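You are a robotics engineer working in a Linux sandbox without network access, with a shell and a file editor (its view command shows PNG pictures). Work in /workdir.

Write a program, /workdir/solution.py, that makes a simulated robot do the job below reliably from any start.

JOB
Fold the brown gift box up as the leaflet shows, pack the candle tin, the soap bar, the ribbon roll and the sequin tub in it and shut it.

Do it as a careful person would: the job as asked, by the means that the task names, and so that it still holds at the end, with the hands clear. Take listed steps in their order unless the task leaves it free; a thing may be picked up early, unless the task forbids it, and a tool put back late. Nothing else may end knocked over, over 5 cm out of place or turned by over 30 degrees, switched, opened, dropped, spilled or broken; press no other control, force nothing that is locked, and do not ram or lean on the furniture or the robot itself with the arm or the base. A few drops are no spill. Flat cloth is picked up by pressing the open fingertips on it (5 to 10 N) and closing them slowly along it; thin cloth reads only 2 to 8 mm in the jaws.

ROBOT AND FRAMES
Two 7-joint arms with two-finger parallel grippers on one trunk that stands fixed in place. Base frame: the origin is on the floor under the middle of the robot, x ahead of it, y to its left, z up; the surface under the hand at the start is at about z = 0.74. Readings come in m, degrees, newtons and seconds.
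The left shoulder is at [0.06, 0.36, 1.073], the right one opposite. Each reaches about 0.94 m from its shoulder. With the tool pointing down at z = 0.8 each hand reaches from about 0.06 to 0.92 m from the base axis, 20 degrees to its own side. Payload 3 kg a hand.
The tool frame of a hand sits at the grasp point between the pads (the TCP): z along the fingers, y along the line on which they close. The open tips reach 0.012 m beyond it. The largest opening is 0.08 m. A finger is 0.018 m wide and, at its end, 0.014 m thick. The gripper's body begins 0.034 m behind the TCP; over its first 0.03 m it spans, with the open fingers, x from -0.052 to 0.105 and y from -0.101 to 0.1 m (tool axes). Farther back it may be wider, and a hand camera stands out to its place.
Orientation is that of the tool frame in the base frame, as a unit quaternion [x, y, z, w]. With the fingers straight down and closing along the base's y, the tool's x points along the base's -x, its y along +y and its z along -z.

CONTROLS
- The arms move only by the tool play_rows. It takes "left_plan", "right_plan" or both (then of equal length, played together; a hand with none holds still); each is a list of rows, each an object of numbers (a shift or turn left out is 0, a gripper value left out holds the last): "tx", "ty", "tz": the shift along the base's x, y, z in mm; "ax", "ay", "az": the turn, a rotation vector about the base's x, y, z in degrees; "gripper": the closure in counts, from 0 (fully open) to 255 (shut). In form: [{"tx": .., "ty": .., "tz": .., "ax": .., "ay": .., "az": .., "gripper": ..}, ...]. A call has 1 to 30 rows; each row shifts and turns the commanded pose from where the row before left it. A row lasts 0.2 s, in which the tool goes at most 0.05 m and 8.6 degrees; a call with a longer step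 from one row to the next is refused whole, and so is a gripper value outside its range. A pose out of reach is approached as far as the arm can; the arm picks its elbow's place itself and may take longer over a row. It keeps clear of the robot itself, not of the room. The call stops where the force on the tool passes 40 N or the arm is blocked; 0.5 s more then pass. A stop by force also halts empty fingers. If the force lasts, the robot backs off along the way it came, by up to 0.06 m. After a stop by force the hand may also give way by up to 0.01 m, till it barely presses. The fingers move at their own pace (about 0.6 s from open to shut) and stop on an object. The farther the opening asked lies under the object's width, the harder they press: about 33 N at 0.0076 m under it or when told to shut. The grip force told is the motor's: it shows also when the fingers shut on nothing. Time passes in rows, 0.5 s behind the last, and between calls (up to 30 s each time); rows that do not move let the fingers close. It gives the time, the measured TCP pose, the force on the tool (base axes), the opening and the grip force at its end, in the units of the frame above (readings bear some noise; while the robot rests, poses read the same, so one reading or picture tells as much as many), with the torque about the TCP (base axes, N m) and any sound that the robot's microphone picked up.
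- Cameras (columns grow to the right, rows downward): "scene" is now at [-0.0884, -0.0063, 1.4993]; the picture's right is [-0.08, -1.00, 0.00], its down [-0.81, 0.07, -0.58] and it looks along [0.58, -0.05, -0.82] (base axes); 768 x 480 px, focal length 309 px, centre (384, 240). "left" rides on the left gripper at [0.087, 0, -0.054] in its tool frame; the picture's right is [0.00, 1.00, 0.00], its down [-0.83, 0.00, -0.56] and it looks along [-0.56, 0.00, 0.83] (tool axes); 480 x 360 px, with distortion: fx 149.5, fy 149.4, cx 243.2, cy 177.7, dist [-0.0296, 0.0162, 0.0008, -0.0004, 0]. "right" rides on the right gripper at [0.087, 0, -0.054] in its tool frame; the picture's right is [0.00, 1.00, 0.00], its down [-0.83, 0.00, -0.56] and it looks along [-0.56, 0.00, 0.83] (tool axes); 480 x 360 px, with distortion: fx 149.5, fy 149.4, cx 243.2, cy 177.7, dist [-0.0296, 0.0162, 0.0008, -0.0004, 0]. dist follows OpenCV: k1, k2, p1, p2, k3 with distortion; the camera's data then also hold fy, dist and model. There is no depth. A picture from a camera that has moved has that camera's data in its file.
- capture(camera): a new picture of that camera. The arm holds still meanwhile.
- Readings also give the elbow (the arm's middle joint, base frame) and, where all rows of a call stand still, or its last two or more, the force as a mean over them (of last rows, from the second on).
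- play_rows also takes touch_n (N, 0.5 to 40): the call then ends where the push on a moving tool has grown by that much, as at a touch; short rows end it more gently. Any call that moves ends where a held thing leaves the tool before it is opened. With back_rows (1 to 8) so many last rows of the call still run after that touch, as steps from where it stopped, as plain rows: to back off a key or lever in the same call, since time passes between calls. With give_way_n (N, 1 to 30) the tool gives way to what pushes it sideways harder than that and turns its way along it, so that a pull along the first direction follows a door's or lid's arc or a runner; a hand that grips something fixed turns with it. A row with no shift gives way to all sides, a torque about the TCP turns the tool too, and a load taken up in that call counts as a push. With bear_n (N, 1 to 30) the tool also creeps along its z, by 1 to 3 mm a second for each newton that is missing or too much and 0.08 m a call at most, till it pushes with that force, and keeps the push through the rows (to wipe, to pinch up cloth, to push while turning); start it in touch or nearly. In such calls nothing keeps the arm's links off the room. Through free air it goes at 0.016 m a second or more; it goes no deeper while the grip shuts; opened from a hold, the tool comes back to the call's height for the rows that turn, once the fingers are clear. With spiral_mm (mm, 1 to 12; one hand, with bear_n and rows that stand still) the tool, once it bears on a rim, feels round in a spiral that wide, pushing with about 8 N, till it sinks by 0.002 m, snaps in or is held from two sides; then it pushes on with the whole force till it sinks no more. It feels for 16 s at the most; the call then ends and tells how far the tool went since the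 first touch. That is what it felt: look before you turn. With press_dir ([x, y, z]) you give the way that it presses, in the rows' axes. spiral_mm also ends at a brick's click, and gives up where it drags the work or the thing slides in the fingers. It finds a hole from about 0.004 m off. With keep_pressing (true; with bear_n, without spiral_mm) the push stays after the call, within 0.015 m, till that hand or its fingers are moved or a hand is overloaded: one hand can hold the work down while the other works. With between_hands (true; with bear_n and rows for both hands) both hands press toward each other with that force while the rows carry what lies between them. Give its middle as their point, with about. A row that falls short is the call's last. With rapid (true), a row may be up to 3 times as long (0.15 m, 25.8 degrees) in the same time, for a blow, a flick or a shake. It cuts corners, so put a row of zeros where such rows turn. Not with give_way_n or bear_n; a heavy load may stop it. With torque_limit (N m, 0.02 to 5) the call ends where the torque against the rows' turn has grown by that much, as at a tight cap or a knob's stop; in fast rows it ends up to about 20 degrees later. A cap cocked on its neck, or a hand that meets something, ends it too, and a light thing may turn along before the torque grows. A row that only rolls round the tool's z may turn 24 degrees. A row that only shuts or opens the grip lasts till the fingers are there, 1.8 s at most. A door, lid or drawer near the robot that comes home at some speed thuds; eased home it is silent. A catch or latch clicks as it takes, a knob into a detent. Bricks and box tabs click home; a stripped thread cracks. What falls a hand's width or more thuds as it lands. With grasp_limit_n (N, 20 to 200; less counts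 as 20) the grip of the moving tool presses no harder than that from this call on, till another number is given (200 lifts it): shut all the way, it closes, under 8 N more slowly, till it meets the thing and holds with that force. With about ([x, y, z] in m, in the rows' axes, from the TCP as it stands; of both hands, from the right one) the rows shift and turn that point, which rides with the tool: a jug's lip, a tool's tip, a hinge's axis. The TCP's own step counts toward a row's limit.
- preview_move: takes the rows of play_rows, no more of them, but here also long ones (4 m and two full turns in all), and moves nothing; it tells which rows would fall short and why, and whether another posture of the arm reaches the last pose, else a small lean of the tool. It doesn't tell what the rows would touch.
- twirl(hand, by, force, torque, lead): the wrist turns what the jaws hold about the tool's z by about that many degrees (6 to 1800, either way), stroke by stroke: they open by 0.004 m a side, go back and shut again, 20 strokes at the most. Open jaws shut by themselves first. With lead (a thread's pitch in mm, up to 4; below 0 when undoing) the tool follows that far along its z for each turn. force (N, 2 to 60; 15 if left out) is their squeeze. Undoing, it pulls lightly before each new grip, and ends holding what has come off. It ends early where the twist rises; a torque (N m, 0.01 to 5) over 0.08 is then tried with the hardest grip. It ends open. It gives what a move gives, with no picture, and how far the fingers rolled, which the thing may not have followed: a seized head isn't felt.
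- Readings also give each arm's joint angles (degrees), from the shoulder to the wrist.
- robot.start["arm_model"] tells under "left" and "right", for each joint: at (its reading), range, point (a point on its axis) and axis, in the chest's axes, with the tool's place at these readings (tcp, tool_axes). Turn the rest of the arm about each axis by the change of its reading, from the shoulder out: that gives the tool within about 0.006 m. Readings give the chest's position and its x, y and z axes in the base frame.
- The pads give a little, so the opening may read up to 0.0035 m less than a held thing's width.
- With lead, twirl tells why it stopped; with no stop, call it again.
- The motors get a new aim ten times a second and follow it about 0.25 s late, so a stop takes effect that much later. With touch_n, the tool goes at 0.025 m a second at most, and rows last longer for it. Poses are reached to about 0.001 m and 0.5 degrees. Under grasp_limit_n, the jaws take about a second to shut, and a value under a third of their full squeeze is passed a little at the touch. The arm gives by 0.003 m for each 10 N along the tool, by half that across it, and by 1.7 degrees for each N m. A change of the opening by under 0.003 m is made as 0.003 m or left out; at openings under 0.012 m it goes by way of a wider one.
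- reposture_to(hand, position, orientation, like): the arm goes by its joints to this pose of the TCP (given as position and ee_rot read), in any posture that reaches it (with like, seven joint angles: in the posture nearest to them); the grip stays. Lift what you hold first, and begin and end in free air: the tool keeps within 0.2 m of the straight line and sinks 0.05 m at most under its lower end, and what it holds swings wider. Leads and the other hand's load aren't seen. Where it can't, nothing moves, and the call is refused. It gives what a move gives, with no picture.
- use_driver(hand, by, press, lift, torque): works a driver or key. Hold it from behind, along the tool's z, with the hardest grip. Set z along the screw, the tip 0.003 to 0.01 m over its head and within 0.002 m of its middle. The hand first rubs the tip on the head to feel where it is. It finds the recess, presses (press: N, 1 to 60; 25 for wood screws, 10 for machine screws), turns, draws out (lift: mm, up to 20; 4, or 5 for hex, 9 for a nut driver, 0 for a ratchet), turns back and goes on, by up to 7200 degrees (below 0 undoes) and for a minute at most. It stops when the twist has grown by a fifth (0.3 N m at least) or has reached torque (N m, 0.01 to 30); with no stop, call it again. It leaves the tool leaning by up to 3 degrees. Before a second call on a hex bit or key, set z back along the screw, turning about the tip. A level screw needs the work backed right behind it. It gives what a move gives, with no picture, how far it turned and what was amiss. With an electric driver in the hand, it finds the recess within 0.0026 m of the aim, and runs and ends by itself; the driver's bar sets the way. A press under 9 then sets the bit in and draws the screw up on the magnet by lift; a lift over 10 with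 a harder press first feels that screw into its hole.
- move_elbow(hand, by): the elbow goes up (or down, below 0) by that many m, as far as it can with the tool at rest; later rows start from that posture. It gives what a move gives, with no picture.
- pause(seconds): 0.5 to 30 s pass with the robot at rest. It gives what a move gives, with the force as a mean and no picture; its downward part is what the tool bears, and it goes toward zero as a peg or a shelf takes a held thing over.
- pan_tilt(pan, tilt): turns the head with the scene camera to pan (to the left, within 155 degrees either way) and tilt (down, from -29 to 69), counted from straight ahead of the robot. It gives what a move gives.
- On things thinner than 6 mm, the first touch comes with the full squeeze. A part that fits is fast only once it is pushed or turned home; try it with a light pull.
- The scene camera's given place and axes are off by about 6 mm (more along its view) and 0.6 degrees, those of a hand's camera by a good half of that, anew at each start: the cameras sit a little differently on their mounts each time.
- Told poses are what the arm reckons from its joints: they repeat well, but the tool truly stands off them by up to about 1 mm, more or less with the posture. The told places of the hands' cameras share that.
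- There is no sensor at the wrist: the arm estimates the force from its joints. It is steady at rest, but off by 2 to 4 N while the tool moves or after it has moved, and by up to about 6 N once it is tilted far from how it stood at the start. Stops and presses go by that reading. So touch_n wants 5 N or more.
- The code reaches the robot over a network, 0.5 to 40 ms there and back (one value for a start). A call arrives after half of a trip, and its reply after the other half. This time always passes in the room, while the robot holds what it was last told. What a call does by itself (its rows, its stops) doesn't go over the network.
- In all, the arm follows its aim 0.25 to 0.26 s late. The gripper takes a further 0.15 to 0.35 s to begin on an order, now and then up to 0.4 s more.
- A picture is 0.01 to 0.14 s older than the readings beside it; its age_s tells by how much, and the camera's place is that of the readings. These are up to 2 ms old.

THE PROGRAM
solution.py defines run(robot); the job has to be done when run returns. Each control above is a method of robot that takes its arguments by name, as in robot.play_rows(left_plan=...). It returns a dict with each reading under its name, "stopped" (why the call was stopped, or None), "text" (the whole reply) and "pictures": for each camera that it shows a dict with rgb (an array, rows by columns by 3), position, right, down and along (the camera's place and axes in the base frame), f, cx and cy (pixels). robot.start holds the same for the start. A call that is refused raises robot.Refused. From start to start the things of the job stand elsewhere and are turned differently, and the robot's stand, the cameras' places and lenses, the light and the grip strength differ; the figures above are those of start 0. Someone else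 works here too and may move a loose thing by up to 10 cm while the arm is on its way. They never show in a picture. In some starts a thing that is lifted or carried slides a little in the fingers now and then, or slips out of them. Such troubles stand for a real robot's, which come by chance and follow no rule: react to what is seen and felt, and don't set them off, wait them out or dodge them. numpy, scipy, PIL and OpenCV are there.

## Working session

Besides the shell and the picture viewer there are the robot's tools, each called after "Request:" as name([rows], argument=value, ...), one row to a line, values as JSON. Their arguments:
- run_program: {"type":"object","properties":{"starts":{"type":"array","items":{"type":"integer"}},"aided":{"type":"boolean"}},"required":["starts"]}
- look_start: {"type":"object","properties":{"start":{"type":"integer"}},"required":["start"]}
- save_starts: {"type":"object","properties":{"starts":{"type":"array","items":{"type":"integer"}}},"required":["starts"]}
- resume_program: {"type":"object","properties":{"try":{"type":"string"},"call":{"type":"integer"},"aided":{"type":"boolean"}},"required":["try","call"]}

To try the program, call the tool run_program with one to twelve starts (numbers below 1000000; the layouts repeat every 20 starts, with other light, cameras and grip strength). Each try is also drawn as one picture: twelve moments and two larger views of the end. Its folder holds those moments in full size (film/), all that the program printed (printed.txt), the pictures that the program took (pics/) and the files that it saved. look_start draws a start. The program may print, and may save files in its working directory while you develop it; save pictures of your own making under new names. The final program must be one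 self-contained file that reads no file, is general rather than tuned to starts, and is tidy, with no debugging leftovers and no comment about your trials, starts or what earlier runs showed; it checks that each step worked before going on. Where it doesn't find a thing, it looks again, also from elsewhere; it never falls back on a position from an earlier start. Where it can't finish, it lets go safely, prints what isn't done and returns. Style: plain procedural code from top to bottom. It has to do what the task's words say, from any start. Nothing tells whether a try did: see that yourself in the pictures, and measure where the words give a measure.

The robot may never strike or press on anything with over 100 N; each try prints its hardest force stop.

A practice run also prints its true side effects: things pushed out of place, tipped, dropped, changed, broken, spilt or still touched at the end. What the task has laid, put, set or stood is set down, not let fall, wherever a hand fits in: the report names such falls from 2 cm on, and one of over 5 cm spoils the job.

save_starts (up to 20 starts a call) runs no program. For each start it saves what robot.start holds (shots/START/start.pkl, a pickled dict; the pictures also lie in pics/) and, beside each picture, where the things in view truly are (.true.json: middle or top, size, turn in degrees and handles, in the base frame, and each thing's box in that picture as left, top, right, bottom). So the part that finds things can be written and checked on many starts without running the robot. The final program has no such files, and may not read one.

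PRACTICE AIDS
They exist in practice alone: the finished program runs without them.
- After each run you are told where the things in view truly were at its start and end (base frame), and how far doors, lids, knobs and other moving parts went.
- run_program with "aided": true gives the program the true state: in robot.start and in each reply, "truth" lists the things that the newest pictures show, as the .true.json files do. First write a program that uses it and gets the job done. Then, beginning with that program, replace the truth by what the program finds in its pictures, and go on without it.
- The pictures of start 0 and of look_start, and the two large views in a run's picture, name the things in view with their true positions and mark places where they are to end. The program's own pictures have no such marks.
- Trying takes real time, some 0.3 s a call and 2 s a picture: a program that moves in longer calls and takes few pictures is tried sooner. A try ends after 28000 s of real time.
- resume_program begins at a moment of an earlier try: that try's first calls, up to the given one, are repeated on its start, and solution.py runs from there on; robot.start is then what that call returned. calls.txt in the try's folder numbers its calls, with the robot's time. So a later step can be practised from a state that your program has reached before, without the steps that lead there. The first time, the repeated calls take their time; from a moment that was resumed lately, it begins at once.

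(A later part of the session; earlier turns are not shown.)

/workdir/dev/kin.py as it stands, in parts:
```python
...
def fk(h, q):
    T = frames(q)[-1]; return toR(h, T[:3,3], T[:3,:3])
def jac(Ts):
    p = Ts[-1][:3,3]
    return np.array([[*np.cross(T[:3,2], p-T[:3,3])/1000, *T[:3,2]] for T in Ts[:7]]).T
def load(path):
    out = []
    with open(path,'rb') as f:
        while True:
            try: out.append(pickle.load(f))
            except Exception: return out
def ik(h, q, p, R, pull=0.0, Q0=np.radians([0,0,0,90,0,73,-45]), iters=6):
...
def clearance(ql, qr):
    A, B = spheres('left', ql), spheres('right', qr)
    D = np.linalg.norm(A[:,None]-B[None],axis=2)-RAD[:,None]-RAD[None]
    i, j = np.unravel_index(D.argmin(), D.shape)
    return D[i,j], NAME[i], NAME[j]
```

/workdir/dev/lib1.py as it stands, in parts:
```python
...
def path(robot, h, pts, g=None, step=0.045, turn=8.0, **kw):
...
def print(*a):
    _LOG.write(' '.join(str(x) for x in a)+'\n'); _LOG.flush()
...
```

View /workdir/start0/pics/000_scene.png

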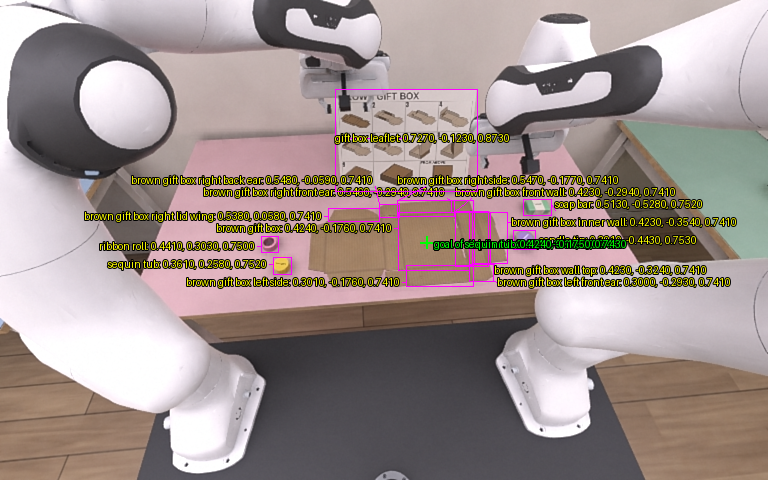

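View /workdir/pics/ortho.png

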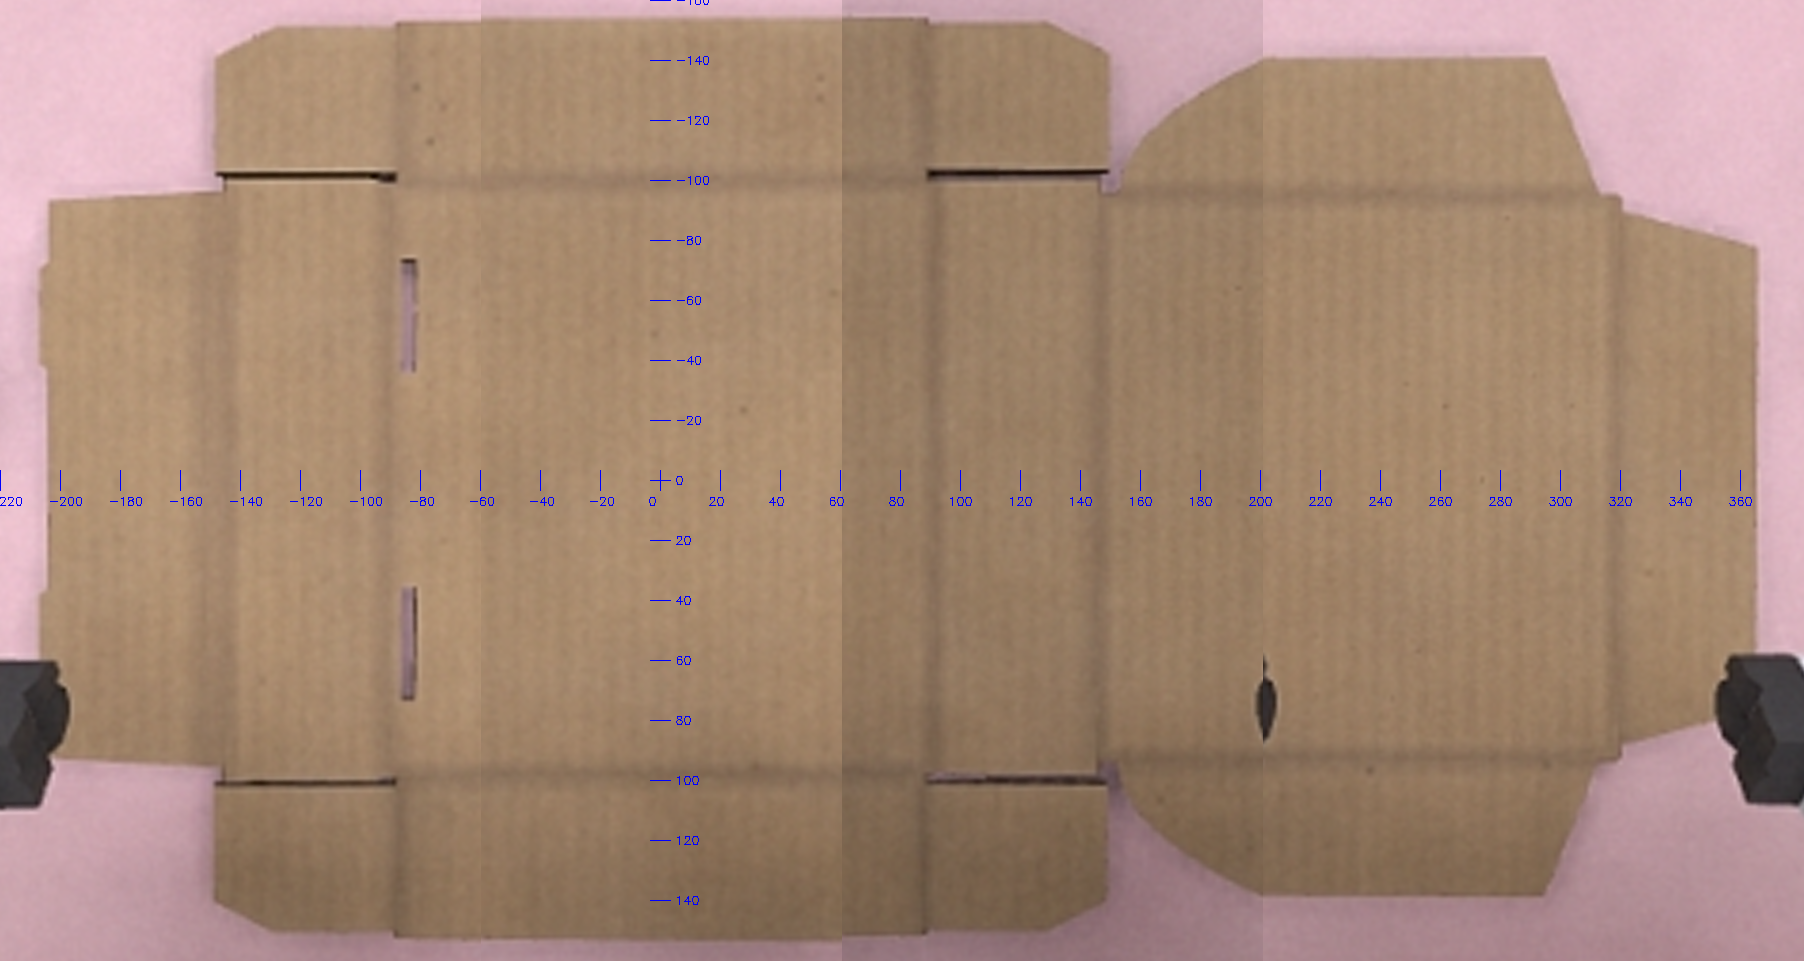

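```bash
cd /workdir; ls pics; ls runs/012_start8 runs/012_start8/film | head -40; for i in 007_start8 008_start8 010_start8 011_start8 012_start8; do echo == $i; cat runs/$i/log.txt 2>/dev/null | cut -c1-220 | head -60; done
```

```text
a.png
all.png
leaf.png
ortho.png
runs/012_start8:
calls.txt
film
film.png
log.txt
pics
printed.txt
solution.py

runs/012_start8/film:
00_0s.png
01_3s.png
02_11s.png
03_11s.png
04_16s.png
05_23s.png
06_29s.png
07_39s.png
08_45s.png
09_45s.png
10_51s.png
11_53s.png
== 007_start8
hold 7.2 [-80.    9.5  16.2] [-5.2, 4.7, 14.1] {} [([0.6, -0.7, 1.0], -1.0, 0)]
pad [ 0.04 -0.   -0.01]
down 10.7 [116.1   0.9  15.4] [-1.1, -1.0, 2.5] {} [([0.6, -0.7, 1.0], -1.0, 0)]
in 12.0 [109.7  -0.5  15.4] [9.0, 0.2, 0.3] {} [([0.6, -1.7, 1.0], -1.0, 0)]
1 12.7 [109.6  -0.6  15.9] [9.4, -0.6, -0.1] {'right side': 0.8} [([-0.4, -1.7, 1.0], -1.0, 0)]
2 13.4 [109.6  -0.7  16.8] [9.1, -0.8, -0.3] {'right side': 1.6} [([-0.4, -1.7, 1.0], -1.0, 0)]
3 14.2 [109.6  -0.4  17.5] [9.4, -0.8, -0.7] {'right side': 2.4} [([-0.4, -1.7, 2.0], -1.0, 0)]
4 14.9 [109.2  -1.   18.5] [6.1, -1.2, -0.6] {'right side': 3.1} [([-0.4, -1.7, 2.0], -1.0, 0)]
5 15.6 [109.2  -0.9  18.8] [6.5, -0.9, -0.6] {'right side': 3.1} [([-0.4, -1.7, 2.0], -1.0, 0)]
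6 16.4 [109.1  -0.7  20.5] [7.3, -1.7, -0.4] {'right side': 3.2, 'left side': 0.5} [([-0.4, -1.7, 2.0], -1.0, 1)]
7 17.1 [109.1  -0.6  20.9] [6.4, -1.3, -0.3] {'right side': 3.2, 'left side': 0.6} [([-0.4, -1.7, 2.0], -1.0, 1)]
8 17.8 [108.7  -0.7  22.1] [6.7, -1.5, -0.7] {'right side': 3.3, 'left side': 0.9} [([-0.4, -1.7, 3.0], -1.0, 1)]
10 18.5 [108.6  -0.9  24.2] [6.6, -1.7, -1.7] {'right side': 3.9, 'left side': 1.3} [([-1.4, -1.8, 4.0], -1.0, 1)]
13 19.2 [108.2  -1.1  27.5] [9.7, -1.5, -1.1] {'right side': 4.3, 'left side': 1.9, 'back wall': 0.6} [([-1.4, -1.8, 5.0], -1.0, 2)]
16 20.0 [107.7  -1.1  30.3] [10.4, -1.6, -1.0] {'right side': 4.8, 'left side': 2.5, 'back wall': 0.8} [([-1.4, -1.8, 6.0], -1.0, 2)]
20 20.7 [106.9  -1.5  34.8] [10.3, -1.5, 0.1] {'right side': 5.8, 'left side': 3.4, 'back wall': 1.1} [([-1.4, -1.8, 7.0], -1.0, 3)]
off 21.8 [116.    0.1  74.1] [-0.4, -1.0, 1.5] {'left side': 1.1, 'right back ear': 0.8, 'right front ear': 0.8} [([-1.4, -1.8, 1.0], -1.0, 0)]
outer [-0.01  0.   -0.01]
down 25.1 [169.8   0.2  12.7] [-0.9, -1.3, 2.3] {'left side': 1.1, 'right back ear': 0.8, 'right front ear': 0.8} [([-1.4, -1.8, 1.0], -1.0, 0)]
in 26.5 [161.4   0.   12.7] [6.6, -0.8, 1.7] {'left side': 1.1, 'right back ear': 0.8, 'right front ear': 0.8} [([-1.4, -1.8, 1.0], -1.0, 0)]
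1 27.2 [161.3   0.   12.9] [7.3, -1.1, -0.3] {'right side': 0.6, 'left side': 1.1, 'right back ear': 0.8, 'right front ear': 0.8} [([-1.4, -1.8, 1.0], -1.0, 0)]
2 27.9 [161.3   0.2  14.3] [7.4, -0.5, -0.9] {'right side': 1.8, 'left side': 1.1, 'right back ear': 0.8, 'right front ear': 0.8} [([-1.4, -1.8, 1.0], -1.0, 0)]
3 28.6 [161.2  -0.1  15. ] [8.4, -0.1, -1.5] {'right side': 2.5, 'left side': 1.1, 'right back ear': 0.8, 'right front ear': 0.8} [([-1.4, -1.8, 2.0], -1.0, 0)]
4 29.4 [161.3  -0.1  16. ] [7.8, 0.7, -2.2] {'right side': 2.6, 'left side': 1.1, 'right back ear': 0.8, 'right front ear': 0.8} [([-1.4, -2.8, 2.0], -1.0, 0)]
5 30.1 [161.2  -0.1  16.8] [7.0, -0.5, -2.8] {'right side': 2.6, 'left side': 1.1, 'right back ear': 0.8, 'right front ear': 0.8} [([-1.4, -2.8, 2.0], -1.0, 0)]
6 30.8 [161.3  -0.3  17.6] [7.1, -0.2, -2.7] {'right side': 2.8, 'left side': 1.1, 'right back ear': 0.8, 'right front ear': 0.8} [([-1.4, -2.8, 2.0], -1.0, 1)]
7 31.5 [161.1  -0.4  18.7] [6.5, -0.1, -2.2] {'right side': 3.0, 'left side': 1.1, 'right back ear': 0.8, 'right front ear': 0.8} [([-1.4, -2.8, 3.0], -1.0, 1)]
8 32.3 [161.1  -0.2  19.7] [6.8, -0.7, -2.8] {'right side': 3.1, 'left side': 1.1, 'right back ear': 0.8, 'right front ear': 0.8} [([-1.4, -2.8, 3.0], -1.0, 1)]
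10 33.0 [160.8  -0.2  21.7] [5.9, -0.9, -2.8] {'right side': 3.7, 'left side': 1.4, 'right back ear': 0.8, 'right front ear': 0.8} [([-1.4, -2.8, 4.0], -1.0, 1)]
13 33.7 [160.1  -0.3  24.5] [6.1, -1.0, -2.2] {'right side': 3.9, 'left side': 2.0, 'right back ear': 0.8, 'right front ear': 0.8, 'back wall': 0.5} [([-1.4, -2.8, 5.0], -1.0, 2)]
16 34.5 [159.5  -0.2  28.2] [7.4, -0.4, -2.5] {'right side': 4.1, 'left side': 2.7, 'right back ear': 0.8, 'right front ear': 0.8, 'back wall': 0.8} [([-1.4, -2.8, 6.0], -1.0, 3)]
20 35.2 [158.9  -0.4  32.2] [7.8, -0.3, -2.1] {'right side': 4.2, 'left side': 3.7, 'right back ear': 0.8, 'right front ear': 0.8, 'back wall': 1.2, 'front wall': 0.5} [([-1.4, -2.8, 8.0], -1.0, 4)]
STOP stopped in row 2 (left hand): the force on the tool passed its limit at 60 N (the readings are from after the stop); the commanded pose is now the measured one
off 36.1 [163.2   0.1  34.7] [0.0, 0.1, 0.7] {'left side': 1.0, 'right side': 0.8, 'right back ear': 0.8, 'right front ear': 0.5} [([-0.4, -1.7, 2.0], -1.0, 0)]
side [-0.01  0.   -0.01]
down 40.9 [165.    0.6  12.6] [-4.4, -0.9, 7.6] {'right side': 0.8, 'left side': 1.0, 'right back ear': 0.8, 'right front ear': 0.5} [([-0.4, -1.7, 2.0], -1.0, 0)]
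in 42.2 [157.8   0.3  12.9] [3.7, -1.7, 3.5] {'right side': 0.8, 'left side': 1.0, 'right back ear': 0.8, 'right front ear': 0.5} [([-0.4, -1.7, 2.0], -1.0, 0)]
1 43.0 [156.7   0.5  12.9] [0.8, -1.2, 1.9] {'right side': 0.8, 'left side': 1.0, 'right back ear': 0.8, 'right front ear': 0.5} [([-1.4, -1.8, 2.0], -1.0, 0)]
2 43.7 [156.2   0.5  12.9] [0.5, -1.3, 1.2] {'right side': 0.8, 'left side': 1.0, 'right back ear': 0.8, 'right front ear': 0.5} [([-2.4, -1.8, 2.0], -1.0, 0)]
3 44.4 [155.1   0.6  12.8] [-1.2, -1.9, -0.5] {'right side': 0.8, 'left side': 1.0, 'right back ear': 0.8, 'right front ear': 0.5} [([-3.4, -1.8, 2.0], -1.0, 0)]
4 45.1 [155.    0.6  13.9] [0.0, -1.5, -2.6] {'right side': 0.8, 'left side': 1.0, 'right back ear': 0.8, 'right front ear': 0.5} [([-3.4, -1.8, 2.0], -1.0, 0)]
5 45.9 [155.1   0.6  14.7] [-0.7, -0.8, -1.0] {'right side': 0.8, 'left side': 1.0, 'right back ear': 0.8, 'right front ear': 0.5} [([-3.4, -1.8, 2.0], -1.0, 0)]
6 46.6 [155.2   0.5  15.9] [-0.8, -0.3, -1.6] {'right side': 0.8, 'left side': 1.0, 'right back ear': 0.8, 'right front ear': 0.5} [([-3.4, -1.8, 2.0], -1.0, 0)]
off 47.5 [165.2  -0.2  69.6] [-0.8, -1.4, -0.6] {'left side': 1.0, 'right side': 0.8, 'right back ear': 0.8, 'right front ear': 0.5} [([-3.4, -1.8, 2.0], -1.0, 0)]
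sidein [-0.01  0.   -0.01]
down 50.4 [163.3   0.2  13.8] [-1.5, -4.3, 4.4] {'right side': 0.8, 'left side': 1.0, 'right back ear': 0.8, 'right front ear': 0.5} [([-3.4, -1.8, 2.0], -1.0, 0)]
in 51.7 [155.5   0.   13.8] [5.1, -2.0, 3.5] {'right side': 0.8, 'left side': 1.0, 'right back ear': 0.8, 'right front ear': 0.5} [([-3.4, -1.8, 2.0], -1.0, 0)]
1 52.4 [154.6   0.2  13.8] [4.3, -2.5, 2.9] {'right side': 0.8, 'left side': 1.0, 'right back ear': 0.8, 'right front ear': 0.5} [([-3.4, -1.8, 2.0], -1.0, 0)]
2 53.1 [154.2   0.3  13.8] [3.1, -1.9, 1.9] {'right side': 0.8, 'left side': 1.0, 'right back ear': 0.8, 'right front ear': 0.5} [([-3.4, -1.8, 2.0], -1.0, 0)]
3 53.9 [152.8   0.5  13.7] [1.2, -1.0, 0.4] {'right side': 0.7, 'left side': 1.0, 'right back ear': 0.8, 'right front ear': 0.5} [([-4.4, -1.8, 2.0], -1.0, 0)]
4 54.6 [153.8   0.3  14.7] [0.6, -1.4, 0.5] {'right side': 0.7, 'left side': 1.0, 'right back ear': 0.8, 'right front ear': 0.5} [([-4.4, -1.8, 2.0], -1.0, 0)]
5 55.3 [153.8   0.5  16. ] [1.6, -1.7, 0.1] {'right side': 0.7, 'left side': 1.0, 'right back ear': 0.8, 'right front ear': 0.5} [([-4.4, -1.8, 2.0], -1.0, 0)]
6 56.0 [154.    0.4  16.8] [1.2, -1.7, -0.2] {'right side': 0.7, 'left side': 1.0, 'right back ear': 0.8, 'right front ear': 0.5} [([-4.4, -1.8, 2.0], -1.0, 0)]
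off 57.0 [163.2  -0.6  70.8] [0.0, -0.7, -0.9] {'left side': 1.0, 'right side': 0.7, 'right back ear': 0.8, 'right front ear': 0.5} [([-4.4, -1.8, 1.0], -1.0, 0)]
== 008_start8
{'stopped': None, 'text': 'every row is in reach', 'every row is in reach': '', 'pictures': {}}
{'stopped': None, 'text': 'right hand would fall short: row 1 (row 1: the arm would meet the other arm; short by 0.095 m and 0.0 degrees; no clear posture reaches the last pose from here; it does with the tool turned by 
hold 9.2 [57.3  9.8 16.9] [-1.8, 3.0, 11.3] {} [([0.6, -0.7, 1.0], -1.0, 0)]
side [-0.01  0.   -0.01]
down 14.0 [165.7   0.8  17.8] [0.5, -0.9, 0.2] {} [([0.6, -0.7, 1.0], -1.0, 0)]
in 15.3 [165.4   0.9  17.6] [0.3, -0.8, 0.4] {} [([0.6, -0.7, 1.0], -1.0, 0)]
1 16.0 [165.2   0.9  17.8] [0.5, -0.7, 0.1] {} [([0.6, -0.7, 1.0], -1.0, 0)]
2 16.7 [164.8   1.   19.1] [-0.6, -1.0, 0.9] {} [([0.6, -0.7, 1.0], -1.0, 0)]
3 17.5 [164.6   1.4  20.3] [-0.2, -0.3, 0.6] {} [([0.6, -0.7, 1.0], -1.0, 0)]
4 18.2 [164.8   1.1  21.5] [-1.2, -0.6, 0.6] {} [([0.6, -0.7, 1.0], -1.0, 0)]
5 18.9 [164.5   1.3  22.9] [-1.5, -0.2, 0.2] {} [([0.6, -0.7, 1.0], -1.0, 0)]
6 19.8 [164.2   1.1  24.1] [0.2, -0.4, 0.5] {} [([0.6, -0.7, 1.0], -1.0, 0)]
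off 20.9 [174.6   0.5  23.6] [0.2, 1.1, 1.3] {} [([0.6, -0.7, 1.0], -1.0, 0)]
outer [-0.05  0.   -0.01]
down 26.8 [218.7   0.6  17.7] [-1.0, -0.4, 1.1] {} [([0.6, -0.7, 1.0], -1.0, 0)]
in 28.2 [209.5  -0.5  17.1] [0.3, -0.7, -0.1] {} [([0.6, -0.7, 1.0], -1.0, 0)]
1 28.9 [209.3  -0.   18.5] [0.0, -0.3, 0.0] {} [([0.6, -0.7, 1.0], -1.0, 0)]
2 29.6 [209.2  -0.2  19.7] [0.3, -0.5, -0.8] {} [([0.6, -0.7, 1.0], -1.0, 0)]
3 30.3 [209.1  -0.2  19.6] [0.3, -0.3, -0.8] {} [([0.6, -0.7, 1.0], -1.0, 0)]
4 31.1 [209.6  -0.1  21.4] [0.2, -0.1, 0.3] {} [([0.6, -0.7, 1.0], -1.0, 0)]
5 31.8 [209.4   0.1  22.6] [0.2, 0.5, 0.6] {} [([0.6, -0.7, 1.0], -1.0, 0)]
6 32.5 [209.1   0.2  23.7] [0.1, 0.4, 0.4] {} [([0.6, -0.7, 1.0], -1.0, 0)]
off 33.6 [218.5  -0.4  22.9] [0.4, 0.1, 0.6] {} [([0.6, -0.7, 1.0], -1.0, 0)]
== 010_start8
0 0 right hand would fall short: row 2 (row 2: the arm would meet the other arm; short by 0.099 m and 0.0 degrees; no clear posture re
0 100 right hand would fall short: row 2 (row 2: the arm would meet the other arm; short by 0.06 m and 0.0 degrees; no clear posture rea
0 -100 right hand would fall short: row 2 (row 2: the arm would meet the other arm; short by 0.096 m and 0.0 degrees; no clear posture re
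10 0 right hand would fall short: row 2 (row 2: the arm would meet the other arm; short by 0.036 m and 0.0 degrees; no clear posture re
10 100 every row is in reach
10 -100 right hand would fall short: row 2 (row 2: the arm would meet the other arm; short by 0.045 m and 0.0 degrees; no clear posture re
20 0 every row is in reach
20 100 every row is in reach
20 -100 every row is in reach
30 0 every row is in reach
30 100 every row is in reach
30 -100 every row is in reach
pressed 18.7 [114.1 -59.4  14.4] [-6.6, -3.1, 15.3] {} [([0.6, -0.7, 1.0], -1.0, 0)]
[0.1, 0.44, 0.25]
pinched 19.8 [113.  -59.4  14.8] [1.5, -2.2, 14.7] {} [([-0.4, -0.7, 1.0], -1.0, 0)]
[0.35, 0.47, 0.05] 0.073 0.3
roll 2 w 76.0 20.6 [112.3 -59.6  16.4] [0.3, 0.4, 13.6] {} [([-0.4, -0.7, 1.0], -1.0, 0)]
     [0.14, 0.45, 0.03] 0.073 0.0
roll 5 w 75.8 21.3 [111.8 -59.4  18.9] [0.7, -1.7, 12.0] {} [([-0.4, -0.7, 1.0], -1.0, 0)]
     [0.26, 0.4, 0.16] 0.0726 0.1
roll 10 w 75.1 22.0 [109.8 -59.8  22.8] [2.1, 0.6, 12.6] {} [([-0.4, -0.7, 1.0], -1.0, 0)]
     [0.07, 0.45, 0.1] 0.0723 0.1
roll 15 w 73.9 23.2 [105.8 -59.6  26.2] [-0.5, 0.5, 12.3] {} [([-0.5, 0.3, 1.0], -1.0, 0)]
     [0.12, 0.38, 0.16] 0.0688 0.0
roll 20 w 72.3 24.2 [103.5 -59.6  30.5] [1.3, -0.1, 10.8] {} [([-0.5, 0.3, 1.0], -1.0, 0)]
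     [0.0, 0.09, 0.18] 0.0685 0.0
roll 25 w 70.3 25.4 [ 99.5 -59.6  33.1] [2.0, -2.9, 11.2] {} [([-0.5, 0.3, 1.0], -1.0, 0)]
     [0.25, 0.35, 0.25] 0.0646 0.0
roll 30 w 67.9 26.1 [ 95.8 -59.7  35.8] [3.8, -2.7, 11.3] {} [([-0.5, 0.3, 1.0], -1.0, 0)]
     [0.11, 0.31, 0.31] 0.064 0.1
roll 35 w 65.1 27.4 [ 90.7 -59.9  37.6] [-0.1, -1.8, 13.4] {} [([-1.4, -0.8, 1.0], -1.0, 0)]
     [0.13, 0.19, 0.22] 0.0598 0.1
off 28.9 [ 97.3 -60.2 103.3] [1.2, -0.3, 0.1] {} [([-1.5, 0.2, 2.0], -1.0, 0)]
== 011_start8
pressed 9.7 [115.3 -59.9  14.5] [-5.8, -4.0, 17.5] {} [([0.6, -0.7, 1.0], -1.0, 0)]
[0.11, -0.02, 0.06] [-0.    0.03 -1.  ]
pinched 10.8 [114.7 -59.6  14.5] [1.5, -1.3, 14.7] {} [([1.6, -0.7, 1.0], -1.0, 0)]
[0.06, 0.12, 0.1] 0.0736 2.3
roll 0 w 76.0 11.6 [114.2 -59.6  15.2] [5.4, 0.7, 12.8] {'right side': 2.1} [([1.6, -0.7, 1.0], -1.0, 0)]
     [-0.04, 0.46, 0.12] 0.0736 2.6
roll 2 w 76.0 12.3 [113.7 -59.8  16.5] [2.3, 1.3, 11.7] {'right side': 4.2} [([0.6, -0.7, 1.0], -1.0, 0)]
     [0.0, 0.47, 0.01] 0.0733 1.4
roll 5 w 75.8 13.1 [112.1 -59.6  18.5] [1.2, -0.2, 12.4] {'right side': 0.9} [([0.6, -0.7, 1.0], -1.0, 0)]
     [0.06, 0.51, 0.02] 0.0723 0.1
roll 10 w 75.1 13.8 [110.3 -59.8  22.8] [3.2, -2.7, 8.7] {'right side': 0.9} [([0.6, -0.7, 1.0], -1.0, 0)]
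     [0.21, 0.32, 0.15] 0.072 0.0
roll 15 w 73.9 15.0 [106.9 -59.9  26.4] [1.7, -2.8, 10.4] {'right side': 0.9} [([1.6, -0.7, 1.0], -1.0, 0)]
     [0.17, 0.45, 0.17] 0.0682 0.1
roll 20 w 72.3 15.8 [104.2 -60.   30.4] [1.1, -1.5, 9.7] {'right side': 0.9} [([0.6, -0.7, 1.0], -1.0, 0)]
     [0.03, 0.31, 0.16] 0.0682 0.0
roll 25 w 70.3 17.3 [100.3 -59.5  32.8] [-1.0, -3.2, 13.1] {'right side': 0.9} [([0.6, -0.7, 1.0], -1.0, 0)]
     [0.15, 0.29, 0.23] 0.0643 0.0
roll 30 w 67.9 18.7 [ 95.8 -59.8  35.5] [-0.8, -0.9, 8.8] {'right side': 0.9} [([0.6, -0.7, 1.0], -1.0, 0)]
     [0.26, 0.02, 0.21] 0.0621 0.1
roll 35 w 65.1 19.5 [ 92.3 -59.9  38.3] [1.2, -3.8, 11.5] {'right side': 0.9} [([-0.4, -0.7, 1.0], -1.0, 0)]
     [0.2, 0.16, 0.31] 0.0618 0.1
off 21.1 [ 97.2 -59.7 103.6] [0.9, -1.3, -0.5] {'right side': 0.9} [([-5.4, -0.8, 2.0], -1.0, 0)]
== 012_start8
hold t=6.8 l [  0.8 166.8  16.4] F[-7.7  1.7 18.5] w=79.7  | box [ 0.6 -0.6  2. ] -1 0
edge t=12.6 r [109.   74.3  16.4] F[8.5 1.1 1.8] w=80.0  | box [-0.5 -0.4  2. ] -1 0
lifted t=14.9 r [94.9 74.4 46. ] F[ 0.8 -1.4  0.3] w=80.0 Rs=5 | box [-3.5 -1.5  2. ] -2 0
rest t=16.4 r [114.2  75.   17.8] F[-0.8 -0.3  1.5] w=80.0 Rs=5 | box [-3.5 -1.5  2. ] -2 0
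bent t=21.2 r [17.6 74.8 28.6] F[0.3 0.  1.1] w=80.0 Rs=5 | box [-3.5 -1.5  2. ] -2 0
done t=23.3 r [62.3 74.7 93.2] F[ 0.5 -0.3 -1.4] w=80.0 Rs=5 | box [-3.5 -1.5  2. ] -2 0
  !! ['right hand out of reach, approached as far as the arm can: row 4 (row 4: the arm would meet the other arm; short by 0.009 m and 0.0 degrees)']
  !! ['right hand out of reach, approached as far as the arm can: row 2 (row 2: the arm would meet the other arm; short by 0.003 m and 0.0 degrees)']
edge t=26.3 r [-37.6  75.7  87.8] F[ 1.4 -0.4  0.1] w=80.0 Rs=5 | box [-0.1 -0.4  2. ] -2 0
  !! ['right hand out of reach, approached as far as the arm can: row 1 (row 1: the arm would meet the other arm; short by 0.005 m and 0.0 degrees)']
lifted t=27.1 r [-37.5  75.7  87.8] F[ 1.3 -0.5  0. ] w=80.0 Rs=5 | box [-0.1 -0.4  2. ] -2 0
  !! ['right hand out of reach, approached as far as the arm can: row 1 (row 1: the arm would meet the other arm; short by 0.011 m and 0.0 degrees)']
rest t=27.8 r [-37.6  75.7  87.8] F[ 1.3 -0.5  0.1] w=80.0 Rs=5 | box [-0.1 -0.4  2. ] -2 0
  !! ['right hand out of reach, approached as far as the arm can: row 1 (row 1: the arm would meet the other arm; short by 0.008 m and 0.0 degrees)']
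bent t=28.5 r [-37.6  75.7  87.8] F[ 1.1 -0.4  0.1] w=80.0 Rs=5 | box [-0.1 -0.4  2. ] -2 0
  !! ['right hand out of reach, approached as far as the arm can: row 10 (row 10: the arm would meet the other arm; short by 0.011 m and 0.0 degrees)']
done t=31.2 r [-63.2  75.   69.1] F[-0.2 -0.3  0.8] w=80.0 Rs=5 | box [-0.1 -0.4  2. ] -2 0
  !! ['right hand out of reach, approached as far as the arm can: row 1 (row 1: the arm would meet the other arm; short by 0.021 m and 0.0 degrees)']
ear 90 t=39.5 r [ 57.4 -99.5  46.3] F[ 0.  -0.9 -0.1] w=0.0 Rs=5 | box [-0.4 -0.4  2. ] -2 0
ear bent t=41.0 r [ 66.7 -57.5  46.3] F[-0.6 -1.9  0.3] w=0.0 Rs=5 | box [-0.4 -0.4  2. ] -2 0
ear done t=42.8 r [  58.6 -105.    90.7] F[-0.  -1.7 -1.9] w=0.0  | box [-0.4 -0.4  2. ] -2 0
ear 90 t=47.6 r [-58.2 -99.6  45.6] F[-0.7 -1.3  0.8] w=0.0  | box [-0.1 -0.6  2. ] -2 0
ear bent t=49.3 r [-67.7 -58.   46. ] F[ 0.4 -0.8 -0.2] w=0.0  | box [-0.1 -0.6  2. ] -2 0
ear done t=51.2 r [ -59.3 -104.8   90.8] F[ 0.2 -1.  -0.9] w=0.0  | box [-0.1 -0.6  2. ] -2 0
```

```bash
cd /workdir; sed -i 's|for T in Ts\[:7\]\]).T$|for T in Ts[:7]]).T*SG|' dev/kin.py; grep -n "SG" dev/kin.py
cat > /tmp/cal.py <<'E'
import sys,re; sys.path.insert(0,'dev')
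from kin import *
np.set_printoptions(suppress=True,precision=1,linewidth=200)
rec = load('runs/013_start14/rec.pkl')
print(len(rec), [list(r.keys())[:3] for r in rec[:4]])
from scipy.spatial.transform import Slerp
def track(h,q,p,R,pull,n):
    p0,R0 = fk(h,q); S = Slerp([0,1],Rotation.from_matrix([R0,R]))
    for t in np.linspace(0,1,n+1)[1:]:
        q,e = ik(h,q,p0+(p-p0)*t,S(t).as_matrix(),pull)
    return q,e
A = [r for r in rec if 'aim' in r]
for pull in (0,0.02,0.05,0.1,0.2,0.5):
    E=[]
    for a,b in zip(A,A[1:]):
        for h in ('left','right'):
            n = max(2,int((b['time']-a['time'])/0.2))
            q,e = track(h,np.radians(a[h+'_joint angles']),*b['aim'][h][:2],pull,n)
            E.append(np.degrees(q)-b[h+'_joint angles'])
    E=np.array(E); print(pull, np.sqrt((E**2).mean(0)), np.median(np.abs(E),0))
E
python3 /tmp/cal.py
```

```text
5:SG = np.array([1,1,1,-1,1,-1,1]); OFF = np.radians([0,0,0,0,0,180,45])
9:    for (a,d,al),t in zip(DH, SG*q+OFF):
20:    return np.array([[*np.cross(T[:3,2], p-T[:3,3])/1000, *T[:3,2]] for T in Ts[:7]]).T*SG
80 [['stopped', 'text', 'time'], ['preview', 'd'], ['stopped', 'text', 'time'], ['preview', 'd']]
0 [1.1 0.3 1.1 0.2 1.  0.4 0.8] [0.6 0.1 0.6 0.1 0.5 0.2 0.4]
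0.02 [4.3 0.8 4.1 0.4 3.6 0.8 2.4] [3.1 0.3 3.1 0.2 2.3 0.5 1.3]
0.05 [9.  1.5 8.6 0.6 7.2 1.4 5. ] [7.7 0.5 7.3 0.3 4.3 0.7 2.6]
0.1 [14.3  2.2 13.5  0.8 10.8  2.1  7.5] [12.8  0.6 12.3  0.4  6.8  1.   4.5]
0.2 [19.   2.7 17.8  1.  13.6  2.5  9.5] [16.5  0.8 16.1  0.5 10.1  1.1  6.5]
0.5 [21.6  3.  20.3  1.1 15.4  2.8 10.8] [19.   0.9 17.4  0.5 11.3  1.2  7.5]
```

```bash
cd /workdir; cat > /tmp/cal2.py <<'E'
import sys,re; sys.path.insert(0,'dev')
from kin import *
np.set_printoptions(suppress=True,precision=1,linewidth=200)
rec = load('runs/013_start14/rec.pkl')
for a,b in zip(rec[::2],rec[1::2]):
    m = re.search(r'row \d+: ([^;]*); short by ([\d.]+) m', b['preview'])
    rows = re.findall(r'row (\d+)', b['preview'])
    if not m: print('none', b['preview'][:80]); continue
    k = int(re.search(r'\(row (\d+):', b['preview']).group(1))
    d = k*b['d']/10-float(m.group(2))*1000
    ql = np.radians(a['left_joint angles']); q = np.radians(a['right_joint angles'])
    p,R = fk('right',q)
    for t in np.linspace(0,d,15): q,e = ik('right',q,p+[0,t,0],R)
    print(m.group(1)[:34], round(d), '%.1f %s %s'%clearance(ql,q), fk('left',ql)[0]-fk('right',q)[0])
E
python3 /tmp/cal2.py
```

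```text
the arm would meet the other arm 331 1.4 5.5 6.4 [120.7  25.3 -17.4]
none every row is in reach
the arm would meet the other arm 227 6.4 5.7 6.3 [124.9 125.8 -19.9]
none every row is in reach
the arm would meet the other arm 288 1.7 5.8 5.8 [-6.2 66.6  6.6]
the arm would meet the other arm 261 -28.1 5.8 5.8 [-8.1 89.7 -8.4]
the arm would meet the other arm 327 -26.6 5.8 5.7 [-114.1   27.5   24.8]
the arm would meet the other arm 280 -12.2 5.8 5.7 [-97.2  76.3   6.2]
the arm is stretched 199 39.7 5.7 5.7 [-127.   154.5  -24.5]
the arm would meet the other arm 238 13.1 5.7 6.3 [ 73.9 116.8  -4.5]
none every row is in reach
the arm is stretched 177 71.0 5.8 5.8 [-128.5  177.7   24.8]
the arm would meet the other arm 338 -37.9 6.3 5.8 [-107.9   13.7  -13. ]
the arm would meet the other arm 273 6.1 5.7 6.3 [168.5  80.  -19.7]
the arm would meet the other arm 338 -47.3 5.8 5.8 [-50.4  19.   -4.4]
the arm would meet the other arm 312 -17.0 8.10 8.11 [104.9  43.4   8.7]
the arm would meet the other arm 309 -18.2 5.8 5.8 [-66.1  44.   -8.3]
the arm would meet the other arm 315 -14.7 5.8 5.7 [-113.    40.5    3.3]
the arm would meet the other arm 246 15.7 5.8 8.0 [ 74.9 107.5 -13.4]
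the arm would meet the other arm 309 -22.3 8.10 8.18 [-87.4  48.2   9.9]
the arm would meet the other arm 257 14.4 5.8 6.2 [97.9 96.4 21.2]
the arm would meet the other arm 308 2.3 5.7 6.3 [120.6  48.5 -19.5]
the arm would meet the other arm 224 9.6 5.7 6.4 [107.  130.3  20.4]
the arm would meet the other arm 243 -3.0 5.7 5.8 [-64.7 111.2 -19.5]
the arm would meet the other arm 315 -12.9 5.8 5.8 [-86.8  39.4   3. ]
the arm would meet the other arm 301 11.5 5.8 6.3 [ 4.1 54.9 13.5]
none every row is in reach
the arm would meet the other arm 289 -25.0 8.10 8.8 [-42.   67.9 -13.4]
the arm would meet the other arm 250 11.5 5.7 6.3 [127.8 103.1 -13.7]
the arm would meet the other arm 280 -1.7 5.8 5.8 [-77.3  75.4  25.3]
the arm would meet the other arm 283 -33.1 8.9 8.17 [-11.4  74.3  24.1]
the arm would meet the other arm 338 -37.6 8.17 8.15 [-21.1  18.  -12.2]
the arm would meet the other arm 196 8.8 5.7 6.4 [ 78.5 156.4   2.4]
none every row is in reach
the arm would meet the other arm 238 5.5 5.7 6.4 [131.1 114.1  15.6]
the arm would meet the other arm 332 12.2 5.7 6.4 [138.4  26.   25.5]
the arm would meet the other arm 207 4.1 5.7 6.4 [119.3 145.7  -2.2]
the arm would meet the other arm 326 -9.9 8.4 8.18 [-131.6   26.9   33.3]
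the arm would meet the other arm 280 -22.2 5.8 5.8 [-85.2  73.3   4.4]
none every row is in reach
```

```bash
cd /workdir; python3 - <<'E'
import json,glob
f=sorted(glob.glob('shots/3/pics/*.true.json')); print(f)
for t in json.load(open([x for x in f if 'scene' in x][0])): print(t)
E
ls shots/3 shots/3/pics
```

```text
['shots/3/pics/000_left.true.json', 'shots/3/pics/000_right.true.json', 'shots/3/pics/000_scene.true.json']
time_s
things
shots/3:
pics
start.pkl

shots/3/pics:
000_left.json
000_left.png
000_left.true.json
000_right.json
000_right.png
000_right.true.json
000_scene.json
000_scene.png
000_scene.true.json
```

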